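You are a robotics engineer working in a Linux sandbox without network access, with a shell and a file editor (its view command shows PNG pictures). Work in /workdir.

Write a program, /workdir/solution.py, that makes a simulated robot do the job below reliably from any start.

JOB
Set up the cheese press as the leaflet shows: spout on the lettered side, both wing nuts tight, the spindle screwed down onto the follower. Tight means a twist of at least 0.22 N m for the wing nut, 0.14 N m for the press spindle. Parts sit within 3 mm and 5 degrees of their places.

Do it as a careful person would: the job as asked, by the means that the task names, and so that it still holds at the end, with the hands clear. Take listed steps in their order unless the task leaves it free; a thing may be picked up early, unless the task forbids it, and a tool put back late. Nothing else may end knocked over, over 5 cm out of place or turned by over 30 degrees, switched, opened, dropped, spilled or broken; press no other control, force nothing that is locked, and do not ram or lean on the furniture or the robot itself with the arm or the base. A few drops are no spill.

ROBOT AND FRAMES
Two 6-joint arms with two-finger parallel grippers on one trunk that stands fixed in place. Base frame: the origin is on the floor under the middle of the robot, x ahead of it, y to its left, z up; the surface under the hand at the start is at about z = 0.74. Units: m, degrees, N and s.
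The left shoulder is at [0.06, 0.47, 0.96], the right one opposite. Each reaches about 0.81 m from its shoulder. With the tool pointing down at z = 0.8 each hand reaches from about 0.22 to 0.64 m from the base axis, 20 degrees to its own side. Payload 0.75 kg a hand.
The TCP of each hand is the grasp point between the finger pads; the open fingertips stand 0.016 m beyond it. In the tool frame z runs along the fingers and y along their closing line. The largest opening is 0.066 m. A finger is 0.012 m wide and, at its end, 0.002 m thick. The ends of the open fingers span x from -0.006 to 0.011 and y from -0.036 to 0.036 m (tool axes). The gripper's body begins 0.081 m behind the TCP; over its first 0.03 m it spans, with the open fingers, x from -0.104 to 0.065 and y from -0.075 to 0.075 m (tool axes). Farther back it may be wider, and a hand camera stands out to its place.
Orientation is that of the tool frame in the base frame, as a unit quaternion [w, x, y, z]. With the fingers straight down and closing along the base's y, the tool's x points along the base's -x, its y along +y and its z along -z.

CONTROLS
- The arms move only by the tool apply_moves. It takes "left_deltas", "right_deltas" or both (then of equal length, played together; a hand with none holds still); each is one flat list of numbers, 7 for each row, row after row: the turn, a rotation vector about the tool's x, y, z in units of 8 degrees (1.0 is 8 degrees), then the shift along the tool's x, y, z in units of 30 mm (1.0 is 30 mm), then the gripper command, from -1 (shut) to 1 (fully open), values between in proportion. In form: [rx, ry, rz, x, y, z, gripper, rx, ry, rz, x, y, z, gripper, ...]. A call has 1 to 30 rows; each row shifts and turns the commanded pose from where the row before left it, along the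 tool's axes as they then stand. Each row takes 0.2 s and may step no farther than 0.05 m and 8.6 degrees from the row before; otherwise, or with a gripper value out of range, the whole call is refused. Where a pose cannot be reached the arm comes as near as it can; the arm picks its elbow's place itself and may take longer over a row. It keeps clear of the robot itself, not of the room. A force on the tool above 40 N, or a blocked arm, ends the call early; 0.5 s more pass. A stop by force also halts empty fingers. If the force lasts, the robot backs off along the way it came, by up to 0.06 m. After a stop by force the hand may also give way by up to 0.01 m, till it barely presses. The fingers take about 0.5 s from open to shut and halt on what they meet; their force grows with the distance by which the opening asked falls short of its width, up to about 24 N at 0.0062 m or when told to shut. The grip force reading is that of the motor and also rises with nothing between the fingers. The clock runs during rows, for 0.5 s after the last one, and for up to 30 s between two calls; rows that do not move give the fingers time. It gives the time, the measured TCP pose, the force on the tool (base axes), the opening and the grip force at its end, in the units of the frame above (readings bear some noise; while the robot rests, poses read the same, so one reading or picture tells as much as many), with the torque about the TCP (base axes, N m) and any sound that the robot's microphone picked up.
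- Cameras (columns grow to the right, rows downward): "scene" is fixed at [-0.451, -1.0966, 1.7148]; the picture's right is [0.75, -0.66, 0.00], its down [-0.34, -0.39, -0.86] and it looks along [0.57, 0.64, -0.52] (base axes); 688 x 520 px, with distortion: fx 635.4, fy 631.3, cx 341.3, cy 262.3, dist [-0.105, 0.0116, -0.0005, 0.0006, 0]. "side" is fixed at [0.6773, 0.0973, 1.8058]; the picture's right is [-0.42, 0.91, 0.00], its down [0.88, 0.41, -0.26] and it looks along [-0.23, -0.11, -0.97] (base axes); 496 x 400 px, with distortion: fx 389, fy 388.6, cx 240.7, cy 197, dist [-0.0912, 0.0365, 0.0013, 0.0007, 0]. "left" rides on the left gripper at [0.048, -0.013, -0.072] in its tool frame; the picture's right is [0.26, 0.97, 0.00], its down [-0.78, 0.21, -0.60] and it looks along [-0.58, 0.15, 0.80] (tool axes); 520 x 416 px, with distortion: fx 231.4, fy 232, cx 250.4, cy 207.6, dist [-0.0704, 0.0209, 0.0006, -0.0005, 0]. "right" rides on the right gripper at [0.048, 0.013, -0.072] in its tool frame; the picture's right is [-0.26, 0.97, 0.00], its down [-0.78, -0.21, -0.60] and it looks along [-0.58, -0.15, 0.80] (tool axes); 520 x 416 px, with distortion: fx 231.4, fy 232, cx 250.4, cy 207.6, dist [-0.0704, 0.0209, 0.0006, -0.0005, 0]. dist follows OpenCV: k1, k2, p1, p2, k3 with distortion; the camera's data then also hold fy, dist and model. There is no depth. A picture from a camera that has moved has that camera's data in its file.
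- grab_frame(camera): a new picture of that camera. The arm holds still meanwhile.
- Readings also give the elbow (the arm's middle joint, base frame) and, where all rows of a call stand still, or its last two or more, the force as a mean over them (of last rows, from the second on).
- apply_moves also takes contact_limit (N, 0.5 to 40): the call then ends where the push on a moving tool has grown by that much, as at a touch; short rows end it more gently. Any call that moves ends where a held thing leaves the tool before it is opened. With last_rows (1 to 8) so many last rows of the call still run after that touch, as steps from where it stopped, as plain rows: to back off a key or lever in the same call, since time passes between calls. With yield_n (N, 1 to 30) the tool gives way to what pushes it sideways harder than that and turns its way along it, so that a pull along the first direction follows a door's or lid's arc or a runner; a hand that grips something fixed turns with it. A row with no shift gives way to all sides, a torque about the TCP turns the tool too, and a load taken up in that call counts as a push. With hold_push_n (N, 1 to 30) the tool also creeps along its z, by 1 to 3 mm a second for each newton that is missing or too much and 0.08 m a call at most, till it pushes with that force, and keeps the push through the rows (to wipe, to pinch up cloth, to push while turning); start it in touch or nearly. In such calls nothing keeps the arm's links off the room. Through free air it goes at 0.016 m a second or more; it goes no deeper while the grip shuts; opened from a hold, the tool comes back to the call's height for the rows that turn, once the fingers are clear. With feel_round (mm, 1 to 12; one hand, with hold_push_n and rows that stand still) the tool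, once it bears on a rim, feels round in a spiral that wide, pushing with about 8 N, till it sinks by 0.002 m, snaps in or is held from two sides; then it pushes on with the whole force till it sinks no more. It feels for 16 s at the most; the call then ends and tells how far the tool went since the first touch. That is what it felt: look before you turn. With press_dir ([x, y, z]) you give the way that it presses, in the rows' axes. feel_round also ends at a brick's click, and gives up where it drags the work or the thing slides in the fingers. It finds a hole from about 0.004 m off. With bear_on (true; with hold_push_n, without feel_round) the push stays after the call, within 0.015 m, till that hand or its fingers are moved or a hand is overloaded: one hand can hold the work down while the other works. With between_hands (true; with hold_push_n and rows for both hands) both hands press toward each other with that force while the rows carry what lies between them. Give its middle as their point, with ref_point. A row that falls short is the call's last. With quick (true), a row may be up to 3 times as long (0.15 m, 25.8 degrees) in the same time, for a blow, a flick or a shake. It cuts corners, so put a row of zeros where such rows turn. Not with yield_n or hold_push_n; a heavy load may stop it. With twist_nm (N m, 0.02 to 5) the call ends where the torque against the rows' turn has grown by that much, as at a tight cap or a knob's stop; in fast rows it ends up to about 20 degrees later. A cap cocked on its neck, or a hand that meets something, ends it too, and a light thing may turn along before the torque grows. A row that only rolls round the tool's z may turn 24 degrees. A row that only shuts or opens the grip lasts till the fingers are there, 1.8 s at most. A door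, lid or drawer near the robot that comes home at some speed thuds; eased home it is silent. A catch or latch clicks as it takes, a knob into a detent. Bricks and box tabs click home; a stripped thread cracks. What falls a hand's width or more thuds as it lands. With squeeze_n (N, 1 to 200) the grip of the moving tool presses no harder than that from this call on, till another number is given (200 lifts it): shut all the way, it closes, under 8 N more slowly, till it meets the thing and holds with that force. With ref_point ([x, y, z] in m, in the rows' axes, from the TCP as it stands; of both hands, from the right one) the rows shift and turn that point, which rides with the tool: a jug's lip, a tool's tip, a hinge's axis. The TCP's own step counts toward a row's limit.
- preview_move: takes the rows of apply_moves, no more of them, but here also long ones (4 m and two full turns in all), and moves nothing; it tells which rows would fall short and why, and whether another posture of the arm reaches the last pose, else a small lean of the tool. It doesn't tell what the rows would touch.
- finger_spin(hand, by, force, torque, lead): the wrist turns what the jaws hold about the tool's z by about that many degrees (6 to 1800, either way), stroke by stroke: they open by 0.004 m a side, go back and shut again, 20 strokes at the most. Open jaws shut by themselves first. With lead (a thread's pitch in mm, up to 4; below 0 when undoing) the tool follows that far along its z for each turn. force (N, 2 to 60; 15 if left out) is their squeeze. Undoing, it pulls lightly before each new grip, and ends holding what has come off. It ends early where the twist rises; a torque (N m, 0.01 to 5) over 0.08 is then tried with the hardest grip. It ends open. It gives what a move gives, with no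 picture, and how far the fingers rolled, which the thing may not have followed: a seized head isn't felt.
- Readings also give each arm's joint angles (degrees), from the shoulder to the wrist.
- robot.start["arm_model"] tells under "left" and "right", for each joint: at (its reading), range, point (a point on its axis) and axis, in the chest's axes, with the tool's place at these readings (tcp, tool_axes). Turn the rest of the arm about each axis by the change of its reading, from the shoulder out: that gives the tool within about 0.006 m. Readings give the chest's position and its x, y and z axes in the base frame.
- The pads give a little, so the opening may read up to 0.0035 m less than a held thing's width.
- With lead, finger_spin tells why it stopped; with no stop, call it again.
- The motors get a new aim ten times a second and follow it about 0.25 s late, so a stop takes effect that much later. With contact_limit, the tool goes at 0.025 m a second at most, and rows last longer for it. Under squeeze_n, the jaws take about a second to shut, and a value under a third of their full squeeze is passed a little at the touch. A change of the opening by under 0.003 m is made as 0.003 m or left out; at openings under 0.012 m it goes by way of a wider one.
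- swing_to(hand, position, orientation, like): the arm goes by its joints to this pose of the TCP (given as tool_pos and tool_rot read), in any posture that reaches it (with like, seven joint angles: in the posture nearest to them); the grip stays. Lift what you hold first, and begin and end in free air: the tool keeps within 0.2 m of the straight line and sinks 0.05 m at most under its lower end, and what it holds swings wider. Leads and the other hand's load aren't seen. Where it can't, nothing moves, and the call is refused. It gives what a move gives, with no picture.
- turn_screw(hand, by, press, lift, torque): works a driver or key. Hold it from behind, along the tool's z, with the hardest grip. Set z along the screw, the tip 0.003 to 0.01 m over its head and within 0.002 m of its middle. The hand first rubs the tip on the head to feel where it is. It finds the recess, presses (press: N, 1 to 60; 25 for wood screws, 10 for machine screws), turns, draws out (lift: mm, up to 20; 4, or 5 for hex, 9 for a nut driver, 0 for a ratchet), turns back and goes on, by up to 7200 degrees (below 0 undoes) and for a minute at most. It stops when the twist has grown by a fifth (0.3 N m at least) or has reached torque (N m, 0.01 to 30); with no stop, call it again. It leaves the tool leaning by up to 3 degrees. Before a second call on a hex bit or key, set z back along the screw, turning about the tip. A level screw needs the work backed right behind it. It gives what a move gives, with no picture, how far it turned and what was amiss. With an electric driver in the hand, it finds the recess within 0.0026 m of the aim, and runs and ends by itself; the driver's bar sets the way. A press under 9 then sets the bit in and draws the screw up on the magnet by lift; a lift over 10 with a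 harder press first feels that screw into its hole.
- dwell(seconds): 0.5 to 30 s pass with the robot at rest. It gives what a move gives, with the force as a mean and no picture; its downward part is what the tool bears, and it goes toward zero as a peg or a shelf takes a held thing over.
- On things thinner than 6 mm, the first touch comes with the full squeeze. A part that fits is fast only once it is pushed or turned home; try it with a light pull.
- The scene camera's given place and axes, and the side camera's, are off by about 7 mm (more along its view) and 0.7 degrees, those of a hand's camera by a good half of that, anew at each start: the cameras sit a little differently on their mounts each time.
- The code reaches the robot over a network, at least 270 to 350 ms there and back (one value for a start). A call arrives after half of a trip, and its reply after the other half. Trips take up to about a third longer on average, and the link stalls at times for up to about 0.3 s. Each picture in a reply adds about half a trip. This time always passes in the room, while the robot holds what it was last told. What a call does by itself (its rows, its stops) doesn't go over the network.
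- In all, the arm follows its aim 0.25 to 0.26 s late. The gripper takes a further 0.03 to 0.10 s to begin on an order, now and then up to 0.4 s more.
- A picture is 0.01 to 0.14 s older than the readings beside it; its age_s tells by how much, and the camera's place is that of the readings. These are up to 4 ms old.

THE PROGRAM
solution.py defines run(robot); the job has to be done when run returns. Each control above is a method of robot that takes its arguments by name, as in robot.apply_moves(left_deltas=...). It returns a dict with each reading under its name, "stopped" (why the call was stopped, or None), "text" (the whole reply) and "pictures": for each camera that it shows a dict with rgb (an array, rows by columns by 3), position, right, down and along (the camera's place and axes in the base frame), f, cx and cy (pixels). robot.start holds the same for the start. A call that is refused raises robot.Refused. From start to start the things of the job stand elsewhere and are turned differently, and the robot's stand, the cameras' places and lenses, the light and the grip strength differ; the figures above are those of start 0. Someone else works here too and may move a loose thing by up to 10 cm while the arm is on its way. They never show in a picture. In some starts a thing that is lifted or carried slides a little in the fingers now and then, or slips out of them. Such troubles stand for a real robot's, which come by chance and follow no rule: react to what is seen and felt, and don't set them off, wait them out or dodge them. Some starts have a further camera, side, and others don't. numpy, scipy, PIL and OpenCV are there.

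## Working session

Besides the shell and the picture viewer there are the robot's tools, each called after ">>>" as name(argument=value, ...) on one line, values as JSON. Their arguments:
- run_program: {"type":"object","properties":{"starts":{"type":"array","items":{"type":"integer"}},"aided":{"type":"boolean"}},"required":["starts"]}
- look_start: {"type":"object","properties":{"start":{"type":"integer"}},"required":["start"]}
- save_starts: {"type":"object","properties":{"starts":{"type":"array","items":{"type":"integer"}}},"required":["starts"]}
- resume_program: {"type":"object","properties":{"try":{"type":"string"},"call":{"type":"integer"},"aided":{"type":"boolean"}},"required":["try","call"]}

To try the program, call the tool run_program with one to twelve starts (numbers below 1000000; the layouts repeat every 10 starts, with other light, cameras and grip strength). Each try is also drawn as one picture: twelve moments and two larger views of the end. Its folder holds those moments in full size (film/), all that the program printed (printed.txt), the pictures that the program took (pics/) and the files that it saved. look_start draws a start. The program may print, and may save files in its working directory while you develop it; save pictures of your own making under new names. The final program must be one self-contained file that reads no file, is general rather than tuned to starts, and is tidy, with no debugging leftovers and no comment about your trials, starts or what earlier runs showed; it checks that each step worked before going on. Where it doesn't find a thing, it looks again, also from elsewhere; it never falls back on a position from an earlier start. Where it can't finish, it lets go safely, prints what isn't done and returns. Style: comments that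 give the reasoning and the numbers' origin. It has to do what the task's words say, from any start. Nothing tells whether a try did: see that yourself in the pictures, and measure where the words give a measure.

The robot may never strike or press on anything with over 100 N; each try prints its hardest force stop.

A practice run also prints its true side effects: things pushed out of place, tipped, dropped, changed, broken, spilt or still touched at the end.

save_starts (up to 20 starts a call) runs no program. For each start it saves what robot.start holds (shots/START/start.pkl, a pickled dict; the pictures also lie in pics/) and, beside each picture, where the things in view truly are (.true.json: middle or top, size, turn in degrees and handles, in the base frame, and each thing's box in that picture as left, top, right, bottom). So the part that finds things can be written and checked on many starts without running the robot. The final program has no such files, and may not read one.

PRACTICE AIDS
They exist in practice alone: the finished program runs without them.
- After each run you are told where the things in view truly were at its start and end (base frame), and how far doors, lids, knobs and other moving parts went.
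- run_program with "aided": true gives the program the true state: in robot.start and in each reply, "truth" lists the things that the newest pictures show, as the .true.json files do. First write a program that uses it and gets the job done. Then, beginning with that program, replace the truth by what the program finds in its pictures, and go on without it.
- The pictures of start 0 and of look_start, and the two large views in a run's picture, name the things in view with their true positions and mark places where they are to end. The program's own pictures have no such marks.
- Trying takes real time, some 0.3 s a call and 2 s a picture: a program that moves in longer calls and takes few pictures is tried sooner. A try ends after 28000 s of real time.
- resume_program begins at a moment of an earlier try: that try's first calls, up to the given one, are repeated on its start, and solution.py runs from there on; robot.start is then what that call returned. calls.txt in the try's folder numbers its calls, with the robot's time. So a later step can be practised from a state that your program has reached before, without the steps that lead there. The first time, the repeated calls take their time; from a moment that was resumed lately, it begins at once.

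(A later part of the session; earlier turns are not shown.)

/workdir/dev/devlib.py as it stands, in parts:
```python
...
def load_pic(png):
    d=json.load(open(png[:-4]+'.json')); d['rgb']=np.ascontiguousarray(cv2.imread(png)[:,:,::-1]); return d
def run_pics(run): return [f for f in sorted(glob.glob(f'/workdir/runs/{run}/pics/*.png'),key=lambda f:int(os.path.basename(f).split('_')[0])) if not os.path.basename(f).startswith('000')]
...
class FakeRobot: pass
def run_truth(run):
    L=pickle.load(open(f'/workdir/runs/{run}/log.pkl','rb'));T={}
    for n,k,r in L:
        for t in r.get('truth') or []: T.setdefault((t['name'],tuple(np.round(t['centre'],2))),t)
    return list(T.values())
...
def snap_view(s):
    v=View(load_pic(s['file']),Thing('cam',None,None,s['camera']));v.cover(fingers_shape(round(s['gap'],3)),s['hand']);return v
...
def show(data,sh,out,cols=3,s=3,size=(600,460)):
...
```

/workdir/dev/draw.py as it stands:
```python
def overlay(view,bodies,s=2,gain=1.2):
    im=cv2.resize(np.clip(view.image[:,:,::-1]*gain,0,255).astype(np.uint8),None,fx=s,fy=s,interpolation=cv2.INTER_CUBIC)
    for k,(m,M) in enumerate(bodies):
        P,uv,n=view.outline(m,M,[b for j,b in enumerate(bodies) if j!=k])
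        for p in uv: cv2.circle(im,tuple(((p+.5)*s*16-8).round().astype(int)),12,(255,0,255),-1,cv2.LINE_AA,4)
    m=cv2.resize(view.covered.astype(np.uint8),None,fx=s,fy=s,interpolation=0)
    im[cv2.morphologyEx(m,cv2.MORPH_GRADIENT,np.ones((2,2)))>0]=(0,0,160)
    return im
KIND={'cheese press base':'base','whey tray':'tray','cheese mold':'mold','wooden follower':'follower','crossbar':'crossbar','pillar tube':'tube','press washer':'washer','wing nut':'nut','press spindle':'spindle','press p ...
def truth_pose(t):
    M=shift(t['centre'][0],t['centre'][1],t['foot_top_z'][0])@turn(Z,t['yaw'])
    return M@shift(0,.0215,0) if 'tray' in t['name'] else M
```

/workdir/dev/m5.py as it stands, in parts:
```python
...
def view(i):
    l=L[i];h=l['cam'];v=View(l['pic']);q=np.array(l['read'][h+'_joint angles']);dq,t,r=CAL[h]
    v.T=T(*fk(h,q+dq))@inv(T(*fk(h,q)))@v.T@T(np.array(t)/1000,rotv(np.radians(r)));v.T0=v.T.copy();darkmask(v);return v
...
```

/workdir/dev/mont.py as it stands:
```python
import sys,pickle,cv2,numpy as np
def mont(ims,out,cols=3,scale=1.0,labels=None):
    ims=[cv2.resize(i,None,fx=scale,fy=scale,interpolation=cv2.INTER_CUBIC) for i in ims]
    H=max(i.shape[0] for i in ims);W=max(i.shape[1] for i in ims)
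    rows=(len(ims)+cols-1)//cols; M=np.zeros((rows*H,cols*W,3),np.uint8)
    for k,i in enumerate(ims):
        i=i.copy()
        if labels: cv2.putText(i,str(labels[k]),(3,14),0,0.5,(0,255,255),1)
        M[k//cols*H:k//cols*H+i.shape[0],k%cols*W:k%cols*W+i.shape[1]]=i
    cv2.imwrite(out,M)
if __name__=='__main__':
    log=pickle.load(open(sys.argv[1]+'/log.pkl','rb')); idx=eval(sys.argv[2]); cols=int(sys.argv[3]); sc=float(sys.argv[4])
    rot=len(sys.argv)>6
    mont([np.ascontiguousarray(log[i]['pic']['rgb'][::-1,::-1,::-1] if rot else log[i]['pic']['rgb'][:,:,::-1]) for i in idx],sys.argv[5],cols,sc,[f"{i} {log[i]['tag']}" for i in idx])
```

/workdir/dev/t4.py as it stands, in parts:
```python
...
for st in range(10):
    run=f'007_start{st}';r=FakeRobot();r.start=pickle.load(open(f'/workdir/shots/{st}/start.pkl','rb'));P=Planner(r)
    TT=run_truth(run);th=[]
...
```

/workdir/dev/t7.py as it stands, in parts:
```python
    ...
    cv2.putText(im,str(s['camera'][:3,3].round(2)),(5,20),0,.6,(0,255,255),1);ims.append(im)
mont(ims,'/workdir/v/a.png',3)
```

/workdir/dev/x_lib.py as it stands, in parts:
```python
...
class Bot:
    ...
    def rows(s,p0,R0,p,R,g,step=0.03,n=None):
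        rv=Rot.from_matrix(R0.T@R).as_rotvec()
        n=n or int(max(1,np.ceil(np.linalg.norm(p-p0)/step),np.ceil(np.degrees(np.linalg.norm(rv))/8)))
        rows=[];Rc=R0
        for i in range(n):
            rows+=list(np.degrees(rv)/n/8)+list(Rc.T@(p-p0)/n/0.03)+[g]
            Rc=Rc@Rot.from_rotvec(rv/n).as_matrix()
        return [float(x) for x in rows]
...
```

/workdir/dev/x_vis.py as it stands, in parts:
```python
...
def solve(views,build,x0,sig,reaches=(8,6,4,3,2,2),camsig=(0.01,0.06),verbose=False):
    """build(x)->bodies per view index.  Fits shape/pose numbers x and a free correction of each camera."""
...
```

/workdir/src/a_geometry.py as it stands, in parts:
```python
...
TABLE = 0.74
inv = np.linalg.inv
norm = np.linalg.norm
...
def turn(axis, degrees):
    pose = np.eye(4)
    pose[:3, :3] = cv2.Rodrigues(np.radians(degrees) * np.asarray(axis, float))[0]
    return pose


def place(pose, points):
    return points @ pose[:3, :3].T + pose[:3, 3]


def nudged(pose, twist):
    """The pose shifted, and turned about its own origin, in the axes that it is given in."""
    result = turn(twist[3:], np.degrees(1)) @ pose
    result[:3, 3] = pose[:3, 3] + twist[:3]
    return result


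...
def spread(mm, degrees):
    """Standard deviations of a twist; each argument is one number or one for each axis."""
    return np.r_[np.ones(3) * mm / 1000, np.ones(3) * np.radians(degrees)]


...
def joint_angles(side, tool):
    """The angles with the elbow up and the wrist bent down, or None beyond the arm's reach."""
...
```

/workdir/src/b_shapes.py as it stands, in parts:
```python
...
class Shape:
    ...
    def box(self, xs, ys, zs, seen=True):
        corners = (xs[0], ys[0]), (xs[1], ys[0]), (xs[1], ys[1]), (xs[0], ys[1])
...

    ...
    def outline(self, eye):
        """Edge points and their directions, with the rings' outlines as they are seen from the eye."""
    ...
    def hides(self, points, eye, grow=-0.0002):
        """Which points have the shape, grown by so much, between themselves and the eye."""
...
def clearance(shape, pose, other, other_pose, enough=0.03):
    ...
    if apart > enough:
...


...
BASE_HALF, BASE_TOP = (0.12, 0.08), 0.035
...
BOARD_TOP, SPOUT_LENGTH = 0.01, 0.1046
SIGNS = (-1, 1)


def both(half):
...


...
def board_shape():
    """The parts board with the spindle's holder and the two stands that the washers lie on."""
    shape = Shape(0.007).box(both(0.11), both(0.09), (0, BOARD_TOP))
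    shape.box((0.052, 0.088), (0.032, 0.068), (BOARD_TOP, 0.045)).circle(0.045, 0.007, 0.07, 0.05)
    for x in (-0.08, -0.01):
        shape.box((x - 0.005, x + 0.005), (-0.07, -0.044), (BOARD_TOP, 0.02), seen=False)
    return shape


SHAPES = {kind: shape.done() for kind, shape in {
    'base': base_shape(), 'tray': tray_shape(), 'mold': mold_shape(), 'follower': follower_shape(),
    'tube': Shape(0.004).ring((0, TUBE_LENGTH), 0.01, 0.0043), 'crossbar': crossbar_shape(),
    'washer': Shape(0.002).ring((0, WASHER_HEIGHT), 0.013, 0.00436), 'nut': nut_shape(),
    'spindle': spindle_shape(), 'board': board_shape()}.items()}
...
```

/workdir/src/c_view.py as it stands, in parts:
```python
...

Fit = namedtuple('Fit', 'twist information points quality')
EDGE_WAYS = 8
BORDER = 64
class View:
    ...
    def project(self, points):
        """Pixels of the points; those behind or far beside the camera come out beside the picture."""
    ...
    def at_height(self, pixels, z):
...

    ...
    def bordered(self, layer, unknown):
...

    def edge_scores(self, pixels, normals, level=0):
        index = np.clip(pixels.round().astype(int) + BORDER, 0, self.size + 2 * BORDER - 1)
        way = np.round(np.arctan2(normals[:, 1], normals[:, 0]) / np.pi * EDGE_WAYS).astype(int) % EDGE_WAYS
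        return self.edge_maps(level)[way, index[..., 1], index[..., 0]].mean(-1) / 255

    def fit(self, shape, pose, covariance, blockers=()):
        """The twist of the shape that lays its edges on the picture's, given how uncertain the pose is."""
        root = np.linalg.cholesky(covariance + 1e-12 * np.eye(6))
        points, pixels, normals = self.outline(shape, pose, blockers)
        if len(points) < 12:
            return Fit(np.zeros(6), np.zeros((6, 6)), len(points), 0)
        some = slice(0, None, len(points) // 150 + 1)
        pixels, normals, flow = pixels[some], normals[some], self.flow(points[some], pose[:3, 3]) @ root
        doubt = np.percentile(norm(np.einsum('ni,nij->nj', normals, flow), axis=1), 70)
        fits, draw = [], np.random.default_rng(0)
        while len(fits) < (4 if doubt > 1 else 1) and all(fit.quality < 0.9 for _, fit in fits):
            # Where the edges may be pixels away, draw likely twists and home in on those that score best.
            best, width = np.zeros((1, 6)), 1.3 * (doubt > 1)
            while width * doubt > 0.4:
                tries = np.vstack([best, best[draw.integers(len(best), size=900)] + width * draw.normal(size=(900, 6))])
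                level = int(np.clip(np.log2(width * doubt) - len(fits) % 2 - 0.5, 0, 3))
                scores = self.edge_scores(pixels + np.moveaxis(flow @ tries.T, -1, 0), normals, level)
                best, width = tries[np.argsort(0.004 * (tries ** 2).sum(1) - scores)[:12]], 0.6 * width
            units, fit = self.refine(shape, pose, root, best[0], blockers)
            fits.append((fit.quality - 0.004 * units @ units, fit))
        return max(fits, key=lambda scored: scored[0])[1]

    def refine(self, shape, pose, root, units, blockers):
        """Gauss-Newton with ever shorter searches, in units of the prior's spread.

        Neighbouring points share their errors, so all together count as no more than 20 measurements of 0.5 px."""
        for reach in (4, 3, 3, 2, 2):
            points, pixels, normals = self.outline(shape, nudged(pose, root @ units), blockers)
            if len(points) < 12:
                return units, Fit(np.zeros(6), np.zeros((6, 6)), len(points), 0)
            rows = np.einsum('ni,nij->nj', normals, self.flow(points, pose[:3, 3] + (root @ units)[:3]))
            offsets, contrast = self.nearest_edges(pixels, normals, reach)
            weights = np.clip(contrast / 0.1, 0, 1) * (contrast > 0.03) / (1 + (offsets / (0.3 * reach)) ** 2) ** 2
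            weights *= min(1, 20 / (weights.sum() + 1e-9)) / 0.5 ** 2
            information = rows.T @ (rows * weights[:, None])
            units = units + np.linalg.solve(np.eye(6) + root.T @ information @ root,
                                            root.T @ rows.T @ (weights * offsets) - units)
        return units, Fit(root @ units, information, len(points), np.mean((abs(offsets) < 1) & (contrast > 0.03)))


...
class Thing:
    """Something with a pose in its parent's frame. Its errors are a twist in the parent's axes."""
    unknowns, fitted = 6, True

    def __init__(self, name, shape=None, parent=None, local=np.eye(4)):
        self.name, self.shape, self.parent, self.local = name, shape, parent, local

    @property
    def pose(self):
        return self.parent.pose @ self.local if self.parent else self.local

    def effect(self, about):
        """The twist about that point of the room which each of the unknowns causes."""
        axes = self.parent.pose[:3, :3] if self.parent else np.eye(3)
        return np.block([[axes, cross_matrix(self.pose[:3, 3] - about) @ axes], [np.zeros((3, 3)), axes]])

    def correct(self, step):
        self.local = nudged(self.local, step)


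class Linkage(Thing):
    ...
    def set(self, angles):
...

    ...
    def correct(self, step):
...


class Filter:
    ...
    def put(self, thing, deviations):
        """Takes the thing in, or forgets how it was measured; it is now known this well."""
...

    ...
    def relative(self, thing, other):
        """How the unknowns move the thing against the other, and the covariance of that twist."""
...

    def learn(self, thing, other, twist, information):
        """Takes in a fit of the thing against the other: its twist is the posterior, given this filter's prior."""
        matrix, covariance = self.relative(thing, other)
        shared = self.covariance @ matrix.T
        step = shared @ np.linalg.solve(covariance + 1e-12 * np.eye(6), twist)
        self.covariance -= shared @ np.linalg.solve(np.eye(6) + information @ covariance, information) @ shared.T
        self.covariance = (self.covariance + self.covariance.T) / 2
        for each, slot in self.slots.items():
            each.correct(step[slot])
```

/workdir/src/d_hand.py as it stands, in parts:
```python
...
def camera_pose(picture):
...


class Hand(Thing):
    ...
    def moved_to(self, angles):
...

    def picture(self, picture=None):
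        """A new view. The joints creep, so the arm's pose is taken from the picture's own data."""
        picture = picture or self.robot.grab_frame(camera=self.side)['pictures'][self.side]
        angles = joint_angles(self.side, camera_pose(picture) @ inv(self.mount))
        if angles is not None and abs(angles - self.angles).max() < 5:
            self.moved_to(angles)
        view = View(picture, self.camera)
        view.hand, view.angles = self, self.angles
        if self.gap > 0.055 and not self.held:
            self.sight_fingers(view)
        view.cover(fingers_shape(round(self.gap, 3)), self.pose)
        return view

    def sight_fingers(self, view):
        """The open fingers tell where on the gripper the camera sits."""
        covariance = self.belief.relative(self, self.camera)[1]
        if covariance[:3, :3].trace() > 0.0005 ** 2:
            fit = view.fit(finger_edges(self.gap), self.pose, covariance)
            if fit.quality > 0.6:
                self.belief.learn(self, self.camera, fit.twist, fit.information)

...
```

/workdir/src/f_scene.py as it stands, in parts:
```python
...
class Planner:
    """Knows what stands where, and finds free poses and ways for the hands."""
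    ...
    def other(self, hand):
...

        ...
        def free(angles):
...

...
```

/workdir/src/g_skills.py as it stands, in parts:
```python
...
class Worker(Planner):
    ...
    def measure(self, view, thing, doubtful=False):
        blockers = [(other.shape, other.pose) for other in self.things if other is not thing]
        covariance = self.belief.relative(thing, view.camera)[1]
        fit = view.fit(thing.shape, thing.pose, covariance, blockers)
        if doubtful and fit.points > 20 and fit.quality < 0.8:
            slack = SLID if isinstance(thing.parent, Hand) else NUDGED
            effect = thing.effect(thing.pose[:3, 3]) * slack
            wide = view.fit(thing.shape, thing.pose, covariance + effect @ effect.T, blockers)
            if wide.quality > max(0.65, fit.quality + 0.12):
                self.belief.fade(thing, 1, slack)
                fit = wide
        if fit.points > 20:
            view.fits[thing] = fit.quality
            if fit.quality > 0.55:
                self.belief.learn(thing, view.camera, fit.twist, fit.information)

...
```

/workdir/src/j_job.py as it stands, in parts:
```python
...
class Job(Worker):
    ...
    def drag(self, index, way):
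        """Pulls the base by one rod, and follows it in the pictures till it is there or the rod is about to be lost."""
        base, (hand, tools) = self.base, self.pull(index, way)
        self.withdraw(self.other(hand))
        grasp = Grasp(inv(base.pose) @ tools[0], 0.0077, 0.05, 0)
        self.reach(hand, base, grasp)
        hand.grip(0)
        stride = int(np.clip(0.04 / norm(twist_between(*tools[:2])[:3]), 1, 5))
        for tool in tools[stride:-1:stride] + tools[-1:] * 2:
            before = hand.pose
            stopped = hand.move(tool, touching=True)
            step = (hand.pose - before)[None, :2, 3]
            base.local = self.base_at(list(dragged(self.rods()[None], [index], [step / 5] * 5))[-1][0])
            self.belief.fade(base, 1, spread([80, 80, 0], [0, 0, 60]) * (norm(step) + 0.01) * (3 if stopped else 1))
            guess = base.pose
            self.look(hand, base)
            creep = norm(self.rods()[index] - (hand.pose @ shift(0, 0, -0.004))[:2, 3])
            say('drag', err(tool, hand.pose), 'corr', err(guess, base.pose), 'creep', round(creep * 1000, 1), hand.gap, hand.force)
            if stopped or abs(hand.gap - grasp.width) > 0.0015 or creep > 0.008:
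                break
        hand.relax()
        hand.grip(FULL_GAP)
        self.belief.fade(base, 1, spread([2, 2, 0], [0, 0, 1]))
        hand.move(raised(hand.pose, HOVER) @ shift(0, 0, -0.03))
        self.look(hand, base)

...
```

```bash
cd /workdir; sed -i 's/self.rods()\[None\], \[index\], \[step/self.rods()[None], np.array([index]), [step/' src/j_job.py; cd dev; cat t4.py; cat > n1.py <<'E'
from devlib import *
ims=[]
for st in range(10):
    run=f'007_start{st}';L=[c for c in pickle.load(open(f'/workdir/runs/{run}/log.pkl','rb')) if c[0]=='grab_frame'];F=run_pics(run);best={}
    for (n,k,r),f in zip(L,F):
        for t in r.get('truth') or []:
            if t['name'] in('wing nut','press spindle'):
                b=t['box'];a=(b[2]-b[0])*(b[3]-b[1]);key=(t['name'],round(t['centre'][0],2),round(t['centre'][1],2))
                if 20<b[0] and b[2]<500 and 10<b[1] and b[3]<300 and a>best.get(key,(0,))[0]: best[key]=(a,f,t)
    for key,(a,f,t) in sorted(best.items()):
        b=t['box'];im=cv2.getRectSubPix(cv2.imread(f),(70,70),((b[0]+b[2])/2,(b[1]+b[3])/2));im=cv2.resize(im,None,fx=3,fy=3,interpolation=cv2.INTER_CUBIC)
        cv2.putText(im,f"{st} t{t['tilt']} {t['foot_top_z']}",(2,14),0,.45,(255,255,255),1);ims.append(im)
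mont(ims,'/workdir/v/a.png',6,1)
E
python3 n1.py
```

```text
from devlib import *
# calibrate on truth-seeded things, then gather colours
CORE={'base':[(x,y,.029) for x in np.linspace(-.1,.1,6) for y in(-.065,-.02,.02,.065)],'tray':[(x,y,.002) for x in(-.03,0,.03) for y in(-.03,0,.03)],
'mold':[(.047*np.cos(a),.047*np.sin(a),z) for a in np.arange(12)*.523 for z in(.02,.04,.07)],'follower':[(.03*np.cos(a),.03*np.sin(a),.008) for a in np.arange(12)*.523]+[(0,0,.04)],
'crossbar':[(x,y,.019) for x in(-.075,-.05,-.025,.025,.05,.075) for y in(-.008,.008)],'washer':[(.009*np.cos(a),.009*np.sin(a),.004) for a in np.arange(8)*.785],'board':[(x,y,.01) for x in np.linspace(-.095,.095,6) for y in(-.075,-.025,.025,.075)],'tube':[(0,0,z) for z in(.02,.05,.08,.1)],
'nut':[(0,0,0)],'spindle':[(0,0,0)]}
C={k:[] for k in CORE};ALL={}
for st in range(10):
    run=f'007_start{st}';r=FakeRobot();r.start=pickle.load(open(f'/workdir/shots/{st}/start.pkl','rb'));P=Planner(r)
    TT=run_truth(run);th=[]
    for t in TT:
        k=KIND[t['name']]
        if k in SHAPES and k not in('nut','spindle'): th.append(P.belief.put(Thing(k,SHAPES[k],None,truth_pose(t)),spread([1,1,.3],[.1,.1,.7])))
    th.sort(key=lambda t:-t.shape.radius);V=[]
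    for f in run_pics(run):
        h=P.left if 'left' in f else P.right;pic=load_pic(f);h.moved_to(joint_angles(h.side,camera_pose(pic)@inv(h.mount)));V.append(h.picture(pic))
    for ps in range(2):
      Q={}
      for v in V:
        v.hand.moved_to(v.angles)
        for t in th:
            bl=[(o.shape,o.pose) for o in th if o is not t];f=v.fit(t.shape,t.pose,P.belief.relative(t,v.camera)[1],bl)
            if f.points>40: Q.setdefault(t.name,[]).append(round(f.quality,2))
            if f.quality>.6 and f.points>(150 if ps==0 else 30): P.belief.learn(t,v.camera,f.twist,f.information)
        if ps==0: continue
        grid=np.array([(x,y,TABLE) for x in np.arange(.22,.8,.02) for y in np.arange(-.6,.6,.02)]);uv=v.project(grid);c=v.sample(uv[v.free(uv)][None])[0];c=c[(c[:,1]>c[:,0]*1.1)&(c[:,1]>c[:,2])];tab=np.median(np.log(c+8),0)
        C.setdefault('table',[]).append(np.log(c+8)-tab);C.setdefault('raw',[]).append(tab[None])
        for t in th:
            W=place(t.pose,np.array(CORE[t.name]));uv=v.project(W);ok=v.free(uv)
            for o in th:
                if o is not t: ok&=~o.shape.hides(place(inv(o.pose),W),place(inv(o.pose),v.eye),.002)
            if ok.any(): C[t.name].append(np.log(v.sample(uv[ok][None])[0]+8)-tab)
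        for t in TT:
            k=KIND[t['name']]
            if k=='nut':
                W=np.array([t['centre']]);uv=v.project(W)
                if v.free(uv).all() and not any(o.shape.hides(place(inv(o.pose),W),place(inv(o.pose),v.eye),.002).any() for o in th): C[k].append(np.log(v.sample(uv[None])[0]+8)-tab)
        ALL.setdefault(st,[]).append((v.camera.pose.copy(),))
    print(st,{k:(min(q),np.median(q).round(2)) for k,q in Q.items()}.__repr__().replace('np.float64',''))
for k,c in C.items():
    if c:
        c=np.vstack(c);f=np.c_[c[:,0]-c[:,1],c[:,2]-c[:,1],c[:,1]];print(k,len(c),np.percentile(f,[3,20,50,80,97],axis=0).T.round(2).tolist())
pickle.dump(ALL,open('/tmp/cams.pkl','wb'))Traceback (most recent call last):
  File "/workdir/dev/n1.py", line 8, in <module>
    b=t['box'];a=(b[2]-b[0])*(b[3]-b[1]);key=(t['name'],round(t['centre'][0],2),round(t['centre'][1],2))
      ~^^^^^^^
KeyError: 'box'
```

```bash
cd /workdir/dev; cat > n1.py <<'E'
from devlib import *
# calibrate every survey on truth-seeded things; store the cameras; crop nuts and spindles
ims=[];ALL={}
for st in range(10):
    run=f'007_start{st}';r=FakeRobot();r.start=pickle.load(open(f'/workdir/shots/{st}/start.pkl','rb'));P=Planner(r)
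    TT=run_truth(run);th=[]
    for t in TT:
        k=KIND[t['name']]
        if k in SHAPES and k not in('nut','spindle'): th.append(P.belief.put(Thing(k,SHAPES[k],None,truth_pose(t)),spread([1,1,.3],[.1,.1,.7])))
    th.sort(key=lambda t:-t.shape.radius);V=[]
    for f in run_pics(run):
        h=P.left if 'left' in f else P.right;pic=load_pic(f);h.moved_to(joint_angles(h.side,camera_pose(pic)@inv(h.mount)));V.append(h.picture(pic));V[-1].file=f
    for ps in range(2):
      for v in V:
        v.hand.moved_to(v.angles)
        for t in th:
            bl=[(o.shape,o.pose) for o in th if o is not t];f=v.fit(t.shape,t.pose,P.belief.relative(t,v.camera)[1],bl)
            if f.quality>.6 and f.points>(150 if ps==0 else 30): P.belief.learn(t,v.camera,f.twist,f.information)
        v.maps={}
        if ps: ALL.setdefault(st,[]).append(dict(file=v.file,camera=v.camera.pose.copy(),hand=v.hand.pose.copy(),gap=.066,things=[(t.name,t.pose.copy(),None) for t in th],truth=TT))
    for t in sorted(TT,key=lambda t:t['name']):
        if t['name'] in('wing nut','press spindle'):
            c=np.array([t['centre']]);best=None
            for s in ALL[st]:
                v=snap_view(s);uv=v.project(c+[[0,0,0],[.025,0,0],[-.025,0,0],[0,.025,0],[0,-.025,0]])
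                if v.free(uv).all() and not any(o.shape.hides(place(inv(o.pose),c),place(inv(o.pose),v.eye),.005).any() for o in th if o.name!='board') and(best is None or norm(v.eye-c)<best[0]): best=(norm(v.eye-c),s['file'],uv[0])
            if best is None: print('unseen',st,t);continue
            im=cv2.resize(cv2.getRectSubPix(cv2.imread(best[1]),(80,70),tuple(best[2])),None,fx=3,fy=3,interpolation=cv2.INTER_CUBIC)
            cv2.putText(im,f"{st} t{t['tilt']} {t['foot_top_z']}",(2,14),0,.5,(255,255,255),1);ims.append(im)
pickle.dump(ALL,open('/workdir/dev/survey.pkl','wb'))
mont(ims,'/workdir/v/a.png',6,1)
E
time python3 n1.py
```

```text
real	1m13.877s
user	1m12.934s
sys	0m0.572s
```

View /workdir/v/a.png

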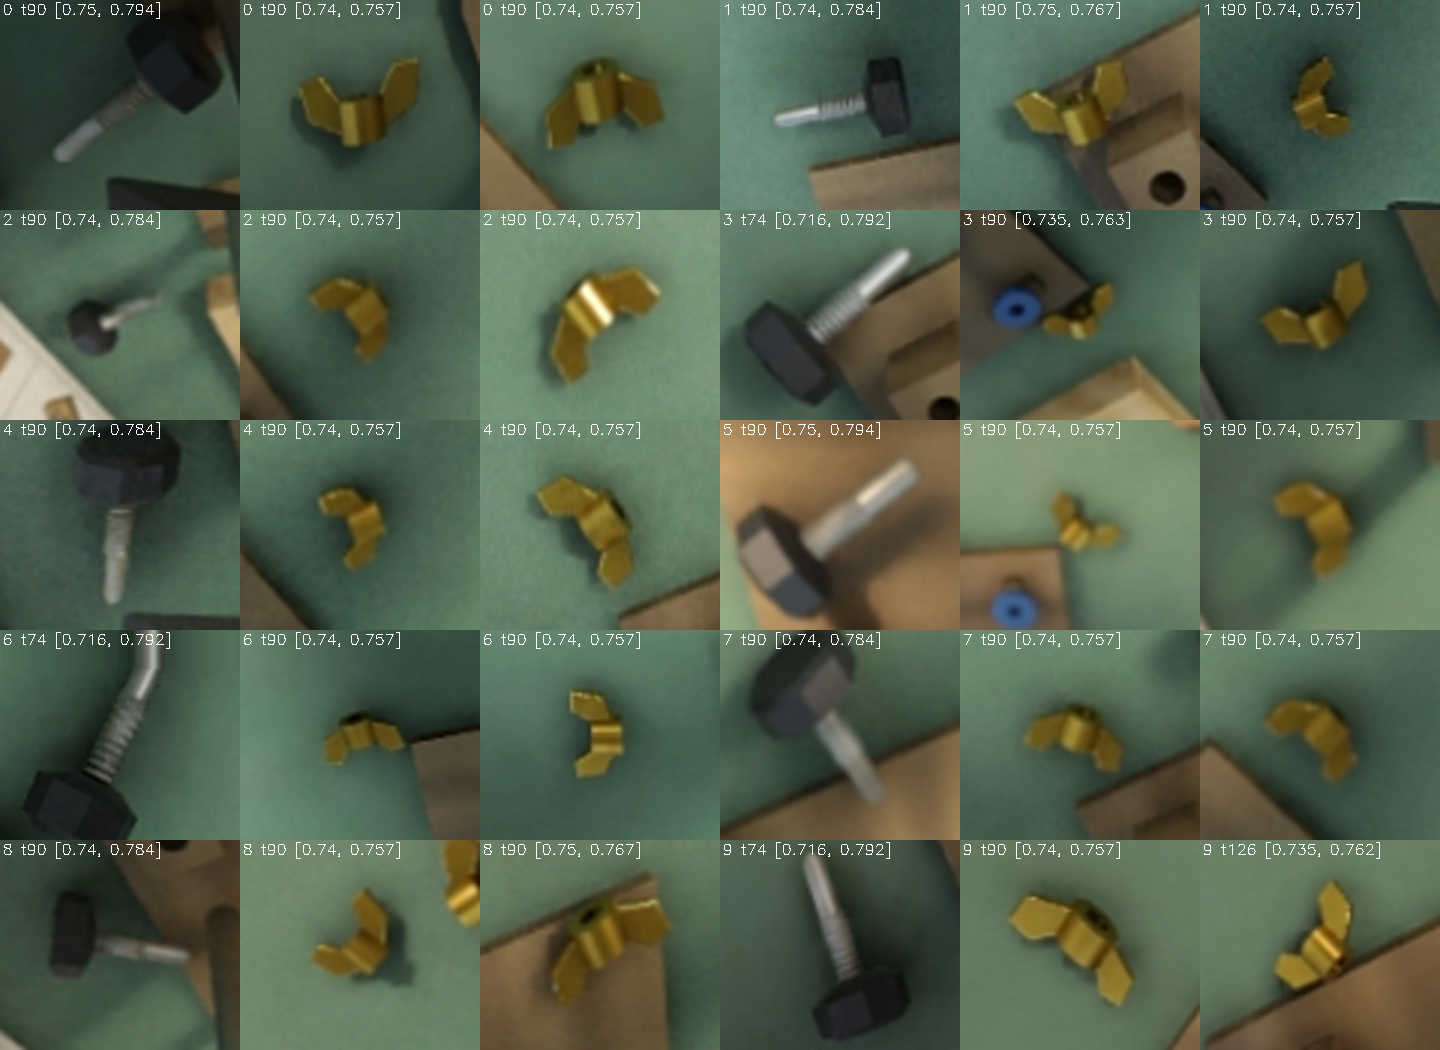

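```bash
cd /workdir; python3 - <<'E'
s=open('src/c_view.py').read()
s=s.replace("""Fit = namedtuple('Fit', 'twist information points quality')
""","""# The best twist; what the picture alone says of it, in information form; how many edge points, and what part fit.
Fit = namedtuple('Fit', 'twist information pull points quality')
NO_FIT = Fit(np.zeros(6), np.zeros((6, 6)), np.zeros(6), 0, 0)
""")
s=s.replace("return Fit(np.zeros(6), np.zeros((6, 6)), len(points), 0)","return NO_FIT")
s=s.replace("return units, Fit(np.zeros(6), np.zeros((6, 6)), len(points), 0)","return units, NO_FIT")
s=s.replace("""            units = units + np.linalg.solve(np.eye(6) + root.T @ information @ root,
                                            root.T @ rows.T @ (weights * offsets) - units)
        return units, Fit(root @ units, information, len(points), np.mean((abs(offsets) < 1) & (contrast > 0.03)))""","""            pull = information @ root @ units + rows.T @ (weights * offsets)
            units = np.linalg.solve(np.eye(6) + root.T @ information @ root, root.T @ pull)
        return units, Fit(root @ units, information, pull, len(points), np.mean((abs(offsets) < 1) & (contrast > 0.03)))""")
s=s.replace("""        way = np.round(np.arctan2(normals[:, 1], normals[:, 0]) / np.pi * EDGE_WAYS).astype(int) % EDGE_WAYS""","""        way = np.round(np.arctan2(normals[..., 1], normals[..., 0]) / np.pi * EDGE_WAYS).astype(int) % EDGE_WAYS""")
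a=s.index("    def learn(")
s=s[:a]+'''    def learn(self, thing, other, fit):
        """Takes in a fit of the thing against the other."""
        matrix, covariance = self.relative(thing, other)
        shared = self.covariance @ matrix.T
        gain = shared @ inv(np.eye(6) + fit.information @ covariance)
        self.covariance -= gain @ fit.information @ shared.T
        self.covariance = (self.covariance + self.covariance.T) / 2
        for each, slot in self.slots.items():
            each.correct(gain[slot] @ fit.pull)


'''
s=s.replace("    unknowns, fitted = 6, True\n","    unknowns = 6\n")
open('src/c_view.py','w').write(s)
s=open('src/d_hand.py').read()
s=s.replace("self.belief.learn(self, self.camera, fit.twist, fit.information)","self.belief.learn(self, self.camera, fit)")
open('src/d_hand.py','w').write(s)
s=open('src/g_skills.py').read()
s=s.replace("self.belief.learn(thing, view.camera, fit.twist, fit.information)","self.belief.learn(thing, view.camera, fit)")
open('src/g_skills.py','w').write(s)
E
sed -i 's/P.belief.learn(t,v.camera,f.twist,f.information)/P.belief.learn(t,v.camera,f)/' dev/n1.py
cat > src/e_find.py <<'E'
# ---------------------------------------------------------- finding things

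def grid(*axes):
    return np.array(list(itertools.product(*axes)))


def round_about(radius, *heights):
    return np.array([place(turn(Z, angle), np.array([radius, 0, z])) for z in heights for angle in range(0, 360, 40)])


# Colours are log(red / green), log(blue / green) and log(green), each less the table's, which takes out the light
# and the camera's cast: their measured mean and spread. Then points that show in that colour, and the ways in
# which the thing can lie, as turns about its x and then its own axis.
Looks = namedtuple('Looks', 'colour spread core rests')
UPRIGHT = [(0, 0)]
LOOKS = {
    'base': Looks((0.35, -0.1, 0.27), (0.06, 0.07, 0.25), grid(np.linspace(-0.11, 0.11, 6), (-0.07, -0.02, 0.02, 0.07), [BASE_TOP]), UPRIGHT),
    'board': Looks((0.36, -0.09, -0.25), (0.07, 0.08, 0.35), grid(np.linspace(-0.1, 0.1, 6), (-0.08, -0.02, 0.02, 0.08), [BOARD_TOP]), UPRIGHT),
    'mold': Looks((0.22, 0.05, 0.22), (0.08, 0.12, 0.35), round_about(0.043, 0.01, 0.045, 0.08), UPRIGHT),
    'tray': Looks((0.19, 0.15, 0.28), (0.06, 0.07, 0.3),
                  np.vstack([round_about(0.052, 0.01), round_about(0.03, 0.003), grid(both(0.005), (-0.075, -0.088, -0.1), [0.008])]), UPRIGHT),
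    'crossbar': Looks((0.59, -0.25, -0.12), (0.08, 0.09, 0.3), grid(np.linspace(-0.11, 0.11, 8), both(0.011), [0.015]), UPRIGHT),
    'follower': Looks((0.57, -0.19, -0.3), (0.08, 0.11, 0.3), np.vstack([round_about(0.038, 0.006), round_about(0.013, 0.04)]), UPRIGHT),
    'washer': Looks((-0.22, 0.58, -0.3), (0.16, 0.18, 0.35), round_about(0.009, 0.003), UPRIGHT),
    'tube': Looks((0.27, 0, -0.4), (0.12, 0.15, 0.5), grid([0], [0], np.linspace(0.01, 0.115, 8)), UPRIGHT),
    'nut': Looks((0.39, -0.85, -0.1), (0.13, 0.28, 0.6),
                 np.array([(sign * x, 0, z) for sign in SIGNS for x, z in ((0.004, 0.004), (0.004, 0.011), (0.012, 0.011), (0.018, 0.012), (0.018, 0.018))]),
                 [(0, 0), (90, 0), (90, -17), (90, 17), (126, 0), (126, -17), (126, 17)]),
    'spindle': Looks((0.2, 0.2, -1), (0.14, 0.14, 0.45), round_about(0.015, 0.064), [(90, 0), (74, 0), (180, 0)])}


@functools.lru_cache(None)
def template(shape, bearing, height):
    """48 of the edge points that show from this direction (in steps of 15 degrees), and a point beside each."""
    eye = shape.middle + place(turn(Z, 15 * bearing) @ turn(Y, -15 * height), 0.3 * X)
    points, ways = shape.outline(eye)
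    seen = np.flatnonzero(~shape.hides(points, eye))
    some = seen[np.linspace(0, len(seen) - 1, 48).astype(int)]
    return np.array([points[some], points[some] + 1e-4 * ways[some]])


def placed(poses, points):
    """The points, or a set of points for each, under each of many poses."""
    return points @ poses[:, :3, :3].swapaxes(1, 2) + poses[:, None, :3, 3]


class Search:
    """Looks for one kind of thing in one picture: colours suggest poses, edges and colours together pick the best."""

    def __init__(self, view, kind, known, chance):
        self.view, self.known, self.chance = view, known, chance
        self.shape, self.looks = SHAPES[kind], LOOKS[kind]
        self.tumbles = len(self.looks.rests) > 1
        likeness = np.exp(-0.5 * (((view.colours() - self.looks.colour) / self.looks.spread) ** 2).sum(2) / 1.5)
        self.likeness = np.where(view.covered, 0, likeness)
        self.bordered = view.bordered(likeness, 0.3)

    def settled(self, poses):
        """The poses lowered onto the table, or onto the board or the base where they are over one."""
        middles = placed(poses, self.shape.middle[None])[:, 0]
        floor = np.full(len(poses), TABLE)
        for thing in self.known:
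            if thing.name in PLATES and self.shape.radius < 0.07:
                half, top = PLATES[thing.name]
                floor[(abs(place(inv(thing.pose), middles)[:, :2]) < half).all(1)] = TABLE + top
        lowest = (poses[:, 2, :3] @ self.shape.skin[::3].T).min(1) if self.tumbles else 0
        poses[:, 2, 3] = floor - lowest
        return poses

    def turned_anyhow(self, count):
        rests = np.array(self.looks.rests)[self.chance.integers(len(self.looks.rests), size=count)]
        poses = np.tile(np.eye(4), (count, 1, 1))
        angles = np.c_[self.chance.uniform(0, 360, count), rests + 1e-3]
        poses[:, :3, :3] = Rotation.from_euler('ZXZ', angles, degrees=True).as_matrix()
        return poses

    def suggestions(self, count=4000):
        """Poses that put some point of the core on some pixel of the right colour."""
        weights = cv2.erode(self.likeness, np.ones((2, 2))).ravel().astype(float) ** 3 + 1e-12
        pixels = np.c_[np.divmod(self.chance.choice(len(weights), count, p=weights / weights.sum()), self.view.size[0])[::-1]]
        poses = self.turned_anyhow(count)
        core = self.looks.core[self.chance.integers(len(self.looks.core), size=(count, 1))]
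        for _ in range(2):
            points = placed(self.settled(poses), core)[:, 0]
            poses[:, :3, 3] += self.view.at_height(pixels, points[:, 2:]) - points
        return poses[(abs(poses[:, :2, 3] - [0.53, -0.03]) < [0.36, 0.68]).all(1)]

    def colour_scores(self, poses):
        index = self.view.index(self.view.project(placed(poses, self.looks.core)))
        return self.bordered[index[..., 1], index[..., 0]].mean(1) / 255

    def scores(self, poses, level):
        x, y, z = (np.einsum('nij,ni->nj', poses[:, :3, :3], self.view.eye - poses[:, :3, 3]) - self.shape.middle).T
        steps = (np.degrees([np.arctan2(y, x), np.arctan2(z, np.hypot(x, y))]) / 15).round().astype(int).T
        points = np.array([template(self.shape, *step) for step in steps.tolist()])
        pixels, beside = (self.view.project(placed(poses, points[:, k])) for k in (0, 1))
        return self.view.edge_scores(pixels, (beside - pixels)[..., ::-1] * [1, -1], level) + 0.7 * self.colour_scores(poses)

    def improved(self, poses):
        """Scatters copies round the best poses, ever more closely; returns the best pose and its score."""
        pixel = norm(self.view.eye - poses[0, :3, 3]) / self.view.focal[0]
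        for width, level in ((5, 2), (4, 2), (3, 1), (2, 1), (1.3, 0), (0.8, 0)):
            copies = poses[self.chance.integers(len(poses), size=200)]
            middles = placed(copies, self.shape.middle[None])
            turns = self.chance.normal(size=(200, 3)) * [0.4 * self.tumbles, 0.4 * self.tumbles, 1] * min(0.3, width * pixel / self.shape.radius)
            copies[:, :3, :3] = Rotation.from_rotvec(turns).as_matrix() @ copies[:, :3, :3]
            copies[:, :3, 3] += (middles - placed(copies, self.shape.middle[None]))[:, 0] + self.chance.normal(0, 0.7 * width * pixel, (200, 3))
            poses = np.vstack([poses, self.settled(copies)])
            scores = self.scores(poses, level)
            poses = poses[np.argsort(-scores)[:8]]
        return scores.max(), poses[0]

    def candidates(self, poses):
        """The best of the poses from a few different places and turns, improved and free of all known things."""
        poses = poses[np.argsort(-self.colour_scores(poses))[:1500]]
        poses = poses[self.colour_scores(poses) > 0.35]
        if not len(poses):
            return []
        poses, results = poses[np.argsort(-self.scores(poses, 2))], []
        while len(poses) and len(results) < 5:
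            apart = norm(placed(poses, self.looks.core) - place(poses[0], self.looks.core), axis=2).mean(1)
            near = norm(placed(poses, self.shape.middle[None])[:, 0] - place(poses[0], self.shape.middle), axis=1)
            if self.vacant(poses[0], -0.012):
                results.append(self.improved(poses[apart < 0.3 * self.shape.radius][:8]))
                poses = poses[(apart > 0.3 * self.shape.radius) & ((near > self.shape.radius / 2) | (len(results) < 3))]
            else:
                poses = poses[near > 0.3 * self.shape.radius]
        return [pose for _, pose in sorted(results, key=lambda result: -result[0]) if self.vacant(pose, -0.006)]

    def vacant(self, pose, least):
        middle = place(pose, self.shape.middle)
        return all(norm(middle - place(thing.pose, thing.shape.middle)) > 0.016 and
                   (thing.name in PLATES and self.shape.radius < 0.07 or clearance(self.shape, pose, thing.shape, thing.pose, 0) > least)
                   for thing in self.known)


E
python3 - <<'E'
s=open('/workdir/src/c_view.py').read()
s=s.replace("""    def edge_scores(self, pixels, normals, level=0):
        index = np.clip(pixels.round().astype(int) + BORDER, 0, self.size + 2 * BORDER - 1)
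""","""    def index(self, pixels):
        return np.clip(pixels.round().astype(int) + BORDER, 0, self.size + 2 * BORDER - 1)

    def colours(self):
        \"\"\"Every pixel's colour against the green table's; where little of that shows, as this camera last saw it.\"\"\"
        if 'colours' not in self.maps:
            red, green, blue = np.moveaxis(np.log(self.image + 8), -1, 0)
            colours = np.dstack([red - green, blue - green, green])
            pixels = self.project(np.mgrid[0.22:0.8:0.01, -0.6:0.6:0.01, TABLE:1].reshape(3, -1).T)
            table = colours[tuple(pixels[self.free(pixels)].round().astype(int).T[::-1])]
            table = table[(table[:, 0] < -0.07) & (table[:, 1] < 0)]
            if len(table) > 150:
                self.camera.table = np.median(table, 0)
            self.maps['colours'] = colours - self.camera.table
        return self.maps['colours']

    def edge_scores(self, pixels, normals, level=0):
        index = self.index(pixels)
""")
open('/workdir/src/c_view.py','w').write(s)
s=open('/workdir/src/b_shapes.py').read()
s=s.replace("SIGNS = (-1, 1)\n","BOARD_HALF = 0.11, 0.09\nPLATES = {'base': (BASE_HALF, BASE_TOP), 'board': (BOARD_HALF, BOARD_TOP)}\nSIGNS = (-1, 1)\n").replace("box(both(0.11), both(0.09), (0, BOARD_TOP))","box(both(BOARD_HALF[0]), both(BOARD_HALF[1]), (0, BOARD_TOP))")
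open('/workdir/src/b_shapes.py','w').write(s)
E
cat > dev/d1.py <<'E'
from devlib import *
ALL=pickle.load(open('/workdir/dev/survey.pkl','rb'));kinds=sys.argv[1].split(',');rng=np.random.default_rng(0);R=[];T=0;N=0;D={}
for st in eval(sys.argv[2]):
    for vi,s in enumerate(ALL[st]):
        v=snap_view(s);v.camera.table=np.array([-.23,-.19,4.82])
        for kind in kinds:
            order=list(LOOKS);known=[Thing(n,SHAPES[n],None,M) for n,M,_ in s['things'] if order.index(n)<order.index(kind)]
            t0=time.time();S=Search(v,kind,known,rng);C=S.candidates(S.suggestions());T+=time.time()-t0;N+=1
            tr=[t for t in s['truth'] if KIND[t['name']]==kind]
            for M in C[:3]:
                sd=spread([3,3,3],[10,10,6]) if S.tumbles else spread([3,3,1],[.3,.3,2])
                f=v.fit(S.shape,M,np.diag(sd**2),[(t.shape,t.pose) for t in known]);M=nudged(M,f.twist)
                e=min(norm(place(M,S.shape.middle)-t['centre']) for t in tr);eye=place(inv(M),v.eye);P=S.shape.outline(eye)[0];full=(~S.shape.hides(P,eye)).sum()
                R.append((kind,st,vi,e,f.quality,f.points/full,S.colour_scores(M[None])[0],S.scores(M[None],0)[0],norm(eye),M))
print('time each',T/N);pickle.dump(R,open('/tmp/d1.pkl','wb'))
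for kind in kinds:
    A=np.array([r[1:9] for r in R if r[0]==kind]);ok=A[:,2]<(.012 if kind in('spindle',) else .007);A=A[:,[0,1,2,3,4,5,6,7]]
    sel=(A[:,4]>.5)
    print(kind,'true',(ok&sel).sum(),'q',np.percentile(A[ok&sel,3],[5,25,50]).round(2),'col',np.percentile(A[ok&sel,5],[5,25,50]).round(2),'views per start with q>.7',[len(set(A[ok&sel&(A[:,0]==st)&(A[:,3]>.7),1])) for st in eval(sys.argv[2])])
    B=A[~ok&sel];print(' worst false (st,view,err,q,vis,col,score,dist)');print(B[np.argsort(-B[:,3]-B[:,5]*.5)[:5]].round(2))
E
cd dev; time python3 d1.py base,board,mold,tray,crossbar,follower "range(0,10,2)"
```

```text
time each 0.11060137975783575
base true 98 q [0.89 0.93 0.96] col [0.42 0.62 0.73] views per start with q>.7 [9, 8, 8, 8, 8]
 worst false (st,view,err,q,vis,col,score,dist)
[[ 6.   11.    0.01  0.8   0.93  0.84  1.22  0.62]
 [ 8.    4.    0.01  0.71  0.81  0.71  0.97  0.59]
 [ 6.    4.    0.04  0.69  0.74  0.54  0.75  0.68]
 [ 0.   13.    0.06  0.55  0.64  0.66  0.79  0.56]
 [ 4.    9.    0.02  0.5   0.93  0.76  0.9   0.41]]
board true 47 q [0.63 0.72 0.82] col [0.46 0.55 0.62] views per start with q>.7 [4, 5, 4, 5, 5]
 worst false (st,view,err,q,vis,col,score,dist)
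[[ 4.    6.    0.03  0.65  1.    0.59  0.88  0.42]
 [ 0.    1.    0.03  0.69  0.59  0.5   0.85  0.52]
 [ 4.    0.    0.03  0.63  0.86  0.59  0.8   0.49]
 [ 0.    1.    0.03  0.66  0.81  0.51  0.88  0.52]
 [ 0.   13.    0.02  0.72  0.5   0.39  0.62  0.86]]
mold true 52 q [0.82 0.86 0.94] col [0.46 0.59 0.64] views per start with q>.7 [5, 4, 4, 4, 2]
 worst false (st,view,err,q,vis,col,score,dist)
[[2.   8.   0.23 0.64 1.   0.61 0.94 0.4 ]
 [4.   1.   0.65 0.54 0.98 0.8  0.85 0.72]
 [8.   1.   0.54 0.56 0.74 0.73 0.83 0.7 ]
 [8.   1.   0.56 0.54 0.78 0.77 0.88 0.73]
 [4.   0.   0.73 0.61 1.   0.61 0.76 0.72]]
tray true 52 q [0.58 0.69 0.75] col [0.41 0.55 0.62] views per start with q>.7 [5, 5, 3, 4, 4]
 worst false (st,view,err,q,vis,col,score,dist)
[[ 0.    9.    0.01  0.83  0.68  0.59  0.98  0.41]
 [ 0.    9.    0.02  0.82  0.65  0.61  0.94  0.41]
 [ 0.   12.    0.03  0.89  0.51  0.42  0.75  0.36]
 [ 0.   12.    0.02  0.88  0.52  0.42  0.77  0.36]
 [ 4.    9.    0.04  0.77  0.81  0.63  0.97  0.42]]
crossbar true 38 q [0.92 0.93 0.96] col [0.51 0.58 0.76] views per start with q>.7 [3, 3, 3, 3, 4]
 worst false (st,view,err,q,vis,col,score,dist)
[[4.   1.   0.02 0.73 0.83 0.72 1.06 0.4 ]
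 [8.   1.   0.02 0.7  0.9  0.73 1.09 0.39]
 [2.   8.   0.02 0.67 1.   0.79 1.12 0.41]
 [0.   8.   0.02 0.66 0.99 0.78 1.12 0.4 ]
 [6.   1.   0.02 0.63 1.   0.78 1.16 0.42]]
follower true 123 q [0.83 0.87 0.9 ] col [0.47 0.6  0.72] views per start with q>.7 [8, 8, 7, 9, 8]
 worst false (st,view,err,q,vis,col,score,dist)
[[4.   1.   0.62 0.57 1.   0.51 0.75 0.7 ]
 [4.   1.   0.62 0.55 1.   0.5  0.72 0.7 ]
 [4.   1.   0.62 0.56 1.   0.47 0.71 0.7 ]
 [4.   2.   0.62 0.53 0.99 0.52 0.75 0.58]
 [0.   0.   0.61 0.59 1.   0.39 0.67 0.7 ]]
real	1m47.102s
user	1m42.505s
sys	0m0.307s
```

```bash
cd /workdir/dev; time python3 d1.py washer,tube,nut,spindle "range(10)"
```

```text
time each 0.11249304711818695Traceback (most recent call last):
  File "/workdir/dev/d1.py", line 19, in <module>
    print(kind,'true',(ok&sel).sum(),'q',np.percentile(A[ok&sel,3],[5,25,50]).round(2),'col',np.percentile(A[ok&sel,5],[5,25,50]).round(2),'views per start with q>.7',[len(set(A[ok&sel&(A[:,0]==st)&(A[:,3]>.7),1])) for st in eval(sys.argv[2])])
                                         ~~~~~~~~~~~~~^^^^^^^^^^^^^^^^^^^^^^^
    return _quantile_unchecked(
        a, q, axis, out, overwrite_input, method, keepdims, weights)
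    return _ureduce(a,
                    func=_quantile_ureduce_func,
    ...<5 lines>...
                    overwrite_input=overwrite_input,
                    method=method)
    r = func(a, **kwargs)
    result = _quantile(arr,
                       quantiles=q,
    ...<2 lines>...
                       out=out,
                       weights=wgt)
    slices_having_nans = np.isnan(arr[-1, ...])
                                  ~~~^^^^^^^^^
IndexError: index -1 is out of bounds for axis 0 with size 0

real	2m27.442s
user	2m40.497s
sys	0m0.465s
```

```bash
cd /workdir/dev; cat > d2.py <<'E'
from devlib import *
R=pickle.load(open('/tmp/d1.pkl','rb'))
for kind,tol in(('washer',.016),('tube',.007),('nut',.008),('spindle',.015)):
    A=np.array([r[1:9] for r in R if r[0]==kind])
    if not len(A): continue
    ok=A[:,2]<tol;sel=(A[:,4]>.5)
    print(kind,'true',(ok&sel).sum(),'q',np.percentile(A[ok&sel,3],[5,25,50]).round(2),'col',np.percentile(A[ok&sel,5],[5,25,50]).round(2),'score',np.percentile(A[ok&sel,6],[5,25,50]).round(2),'views per start with q>.7',[len(set(A[ok&sel&(A[:,0]==st)&(A[:,3]>.7),1])) for st in range(10)])
    B=A[~ok&sel];print(' worst false (st,view,err,q,vis,col,score,dist)');print(B[np.argsort(-B[:,3]-B[:,5]*.5)[:6]].round(2))
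ALL=pickle.load(open('/workdir/dev/survey.pkl','rb'));data=[]
for st in range(10):
    c=[r for r in R if r[0]=='spindle' and r[1]==st and r[3]<.02 and r[5]>.7]
    if c:
        r=max(c,key=lambda r:r[7]-r[8]);data.append([snap_view(ALL[st][r[2]]),r[9],[]])
show(data,SHAPES['spindle'],'/workdir/v/a.png',4,5,(400,400))
E
python3 d2.py
```

```text
washer true 30 q [0.86 1.   1.  ] col [0.64 0.76 0.82] score [1.36 1.47 1.52] views per start with q>.7 [1, 1, 1, 2, 1, 1, 0, 1, 1, 3]
 worst false (st,view,err,q,vis,col,score,dist)
[]
tube true 193 q [0.72 0.9  0.94] col [0.46 0.65 0.77] score [1.05 1.13 1.19] views per start with q>.7 [8, 7, 9, 9, 7, 7, 8, 8, 8, 8]
 worst false (st,view,err,q,vis,col,score,dist)
[[ 2.   13.    0.01  0.89  0.75  0.88  1.15  0.86]
 [ 2.   13.    0.01  0.86  0.75  0.88  1.16  0.86]
 [ 1.   11.    0.01  0.87  0.92  0.81  1.17  0.91]
 [ 8.   13.    0.01  0.82  0.91  0.86  1.17  0.81]
 [ 8.   11.    0.01  0.8   0.92  0.88  1.17  0.82]
 [ 9.   13.    0.01  0.82  0.57  0.83  1.18  0.8 ]]
nut true 158 q [0.73 0.8  0.85] col [0.56 0.68 0.8 ] score [0.9  1.03 1.14] views per start with q>.7 [8, 7, 6, 9, 5, 6, 5, 5, 4, 5]
 worst false (st,view,err,q,vis,col,score,dist)
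[[4.   0.   0.02 0.81 1.07 0.75 1.02 0.52]
 [4.   0.   0.02 0.8  1.   0.67 1.02 0.52]
 [1.   3.   0.01 0.84 0.55 0.58 0.81 0.41]
 [9.   0.   0.01 0.8  1.02 0.62 0.92 0.46]
 [4.   3.   0.01 0.68 0.99 0.83 1.06 0.41]
 [1.   4.   0.02 0.64 0.98 0.88 0.93 0.42]]
spindle true 96 q [0.61 0.69 0.73] col [0.53 0.64 0.7 ] score [0.86 0.98 1.07] views per start with q>.7 [1, 4, 3, 3, 7, 2, 3, 4, 5, 4]
 worst false (st,view,err,q,vis,col,score,dist)
[[ 9.   11.    0.02  0.82  1.    0.76  1.26  0.92]
 [ 9.   11.    0.02  0.81  1.    0.79  1.29  0.92]
 [ 0.   11.    0.02  0.83  0.92  0.71  1.04  0.82]
 [ 9.   11.    0.02  0.8   1.    0.74  1.27  0.92]
 [ 2.    5.    0.02  0.78  0.91  0.73  1.01  0.39]
 [ 1.    0.    0.05  0.7   1.    0.83  1.03  0.39]]
```

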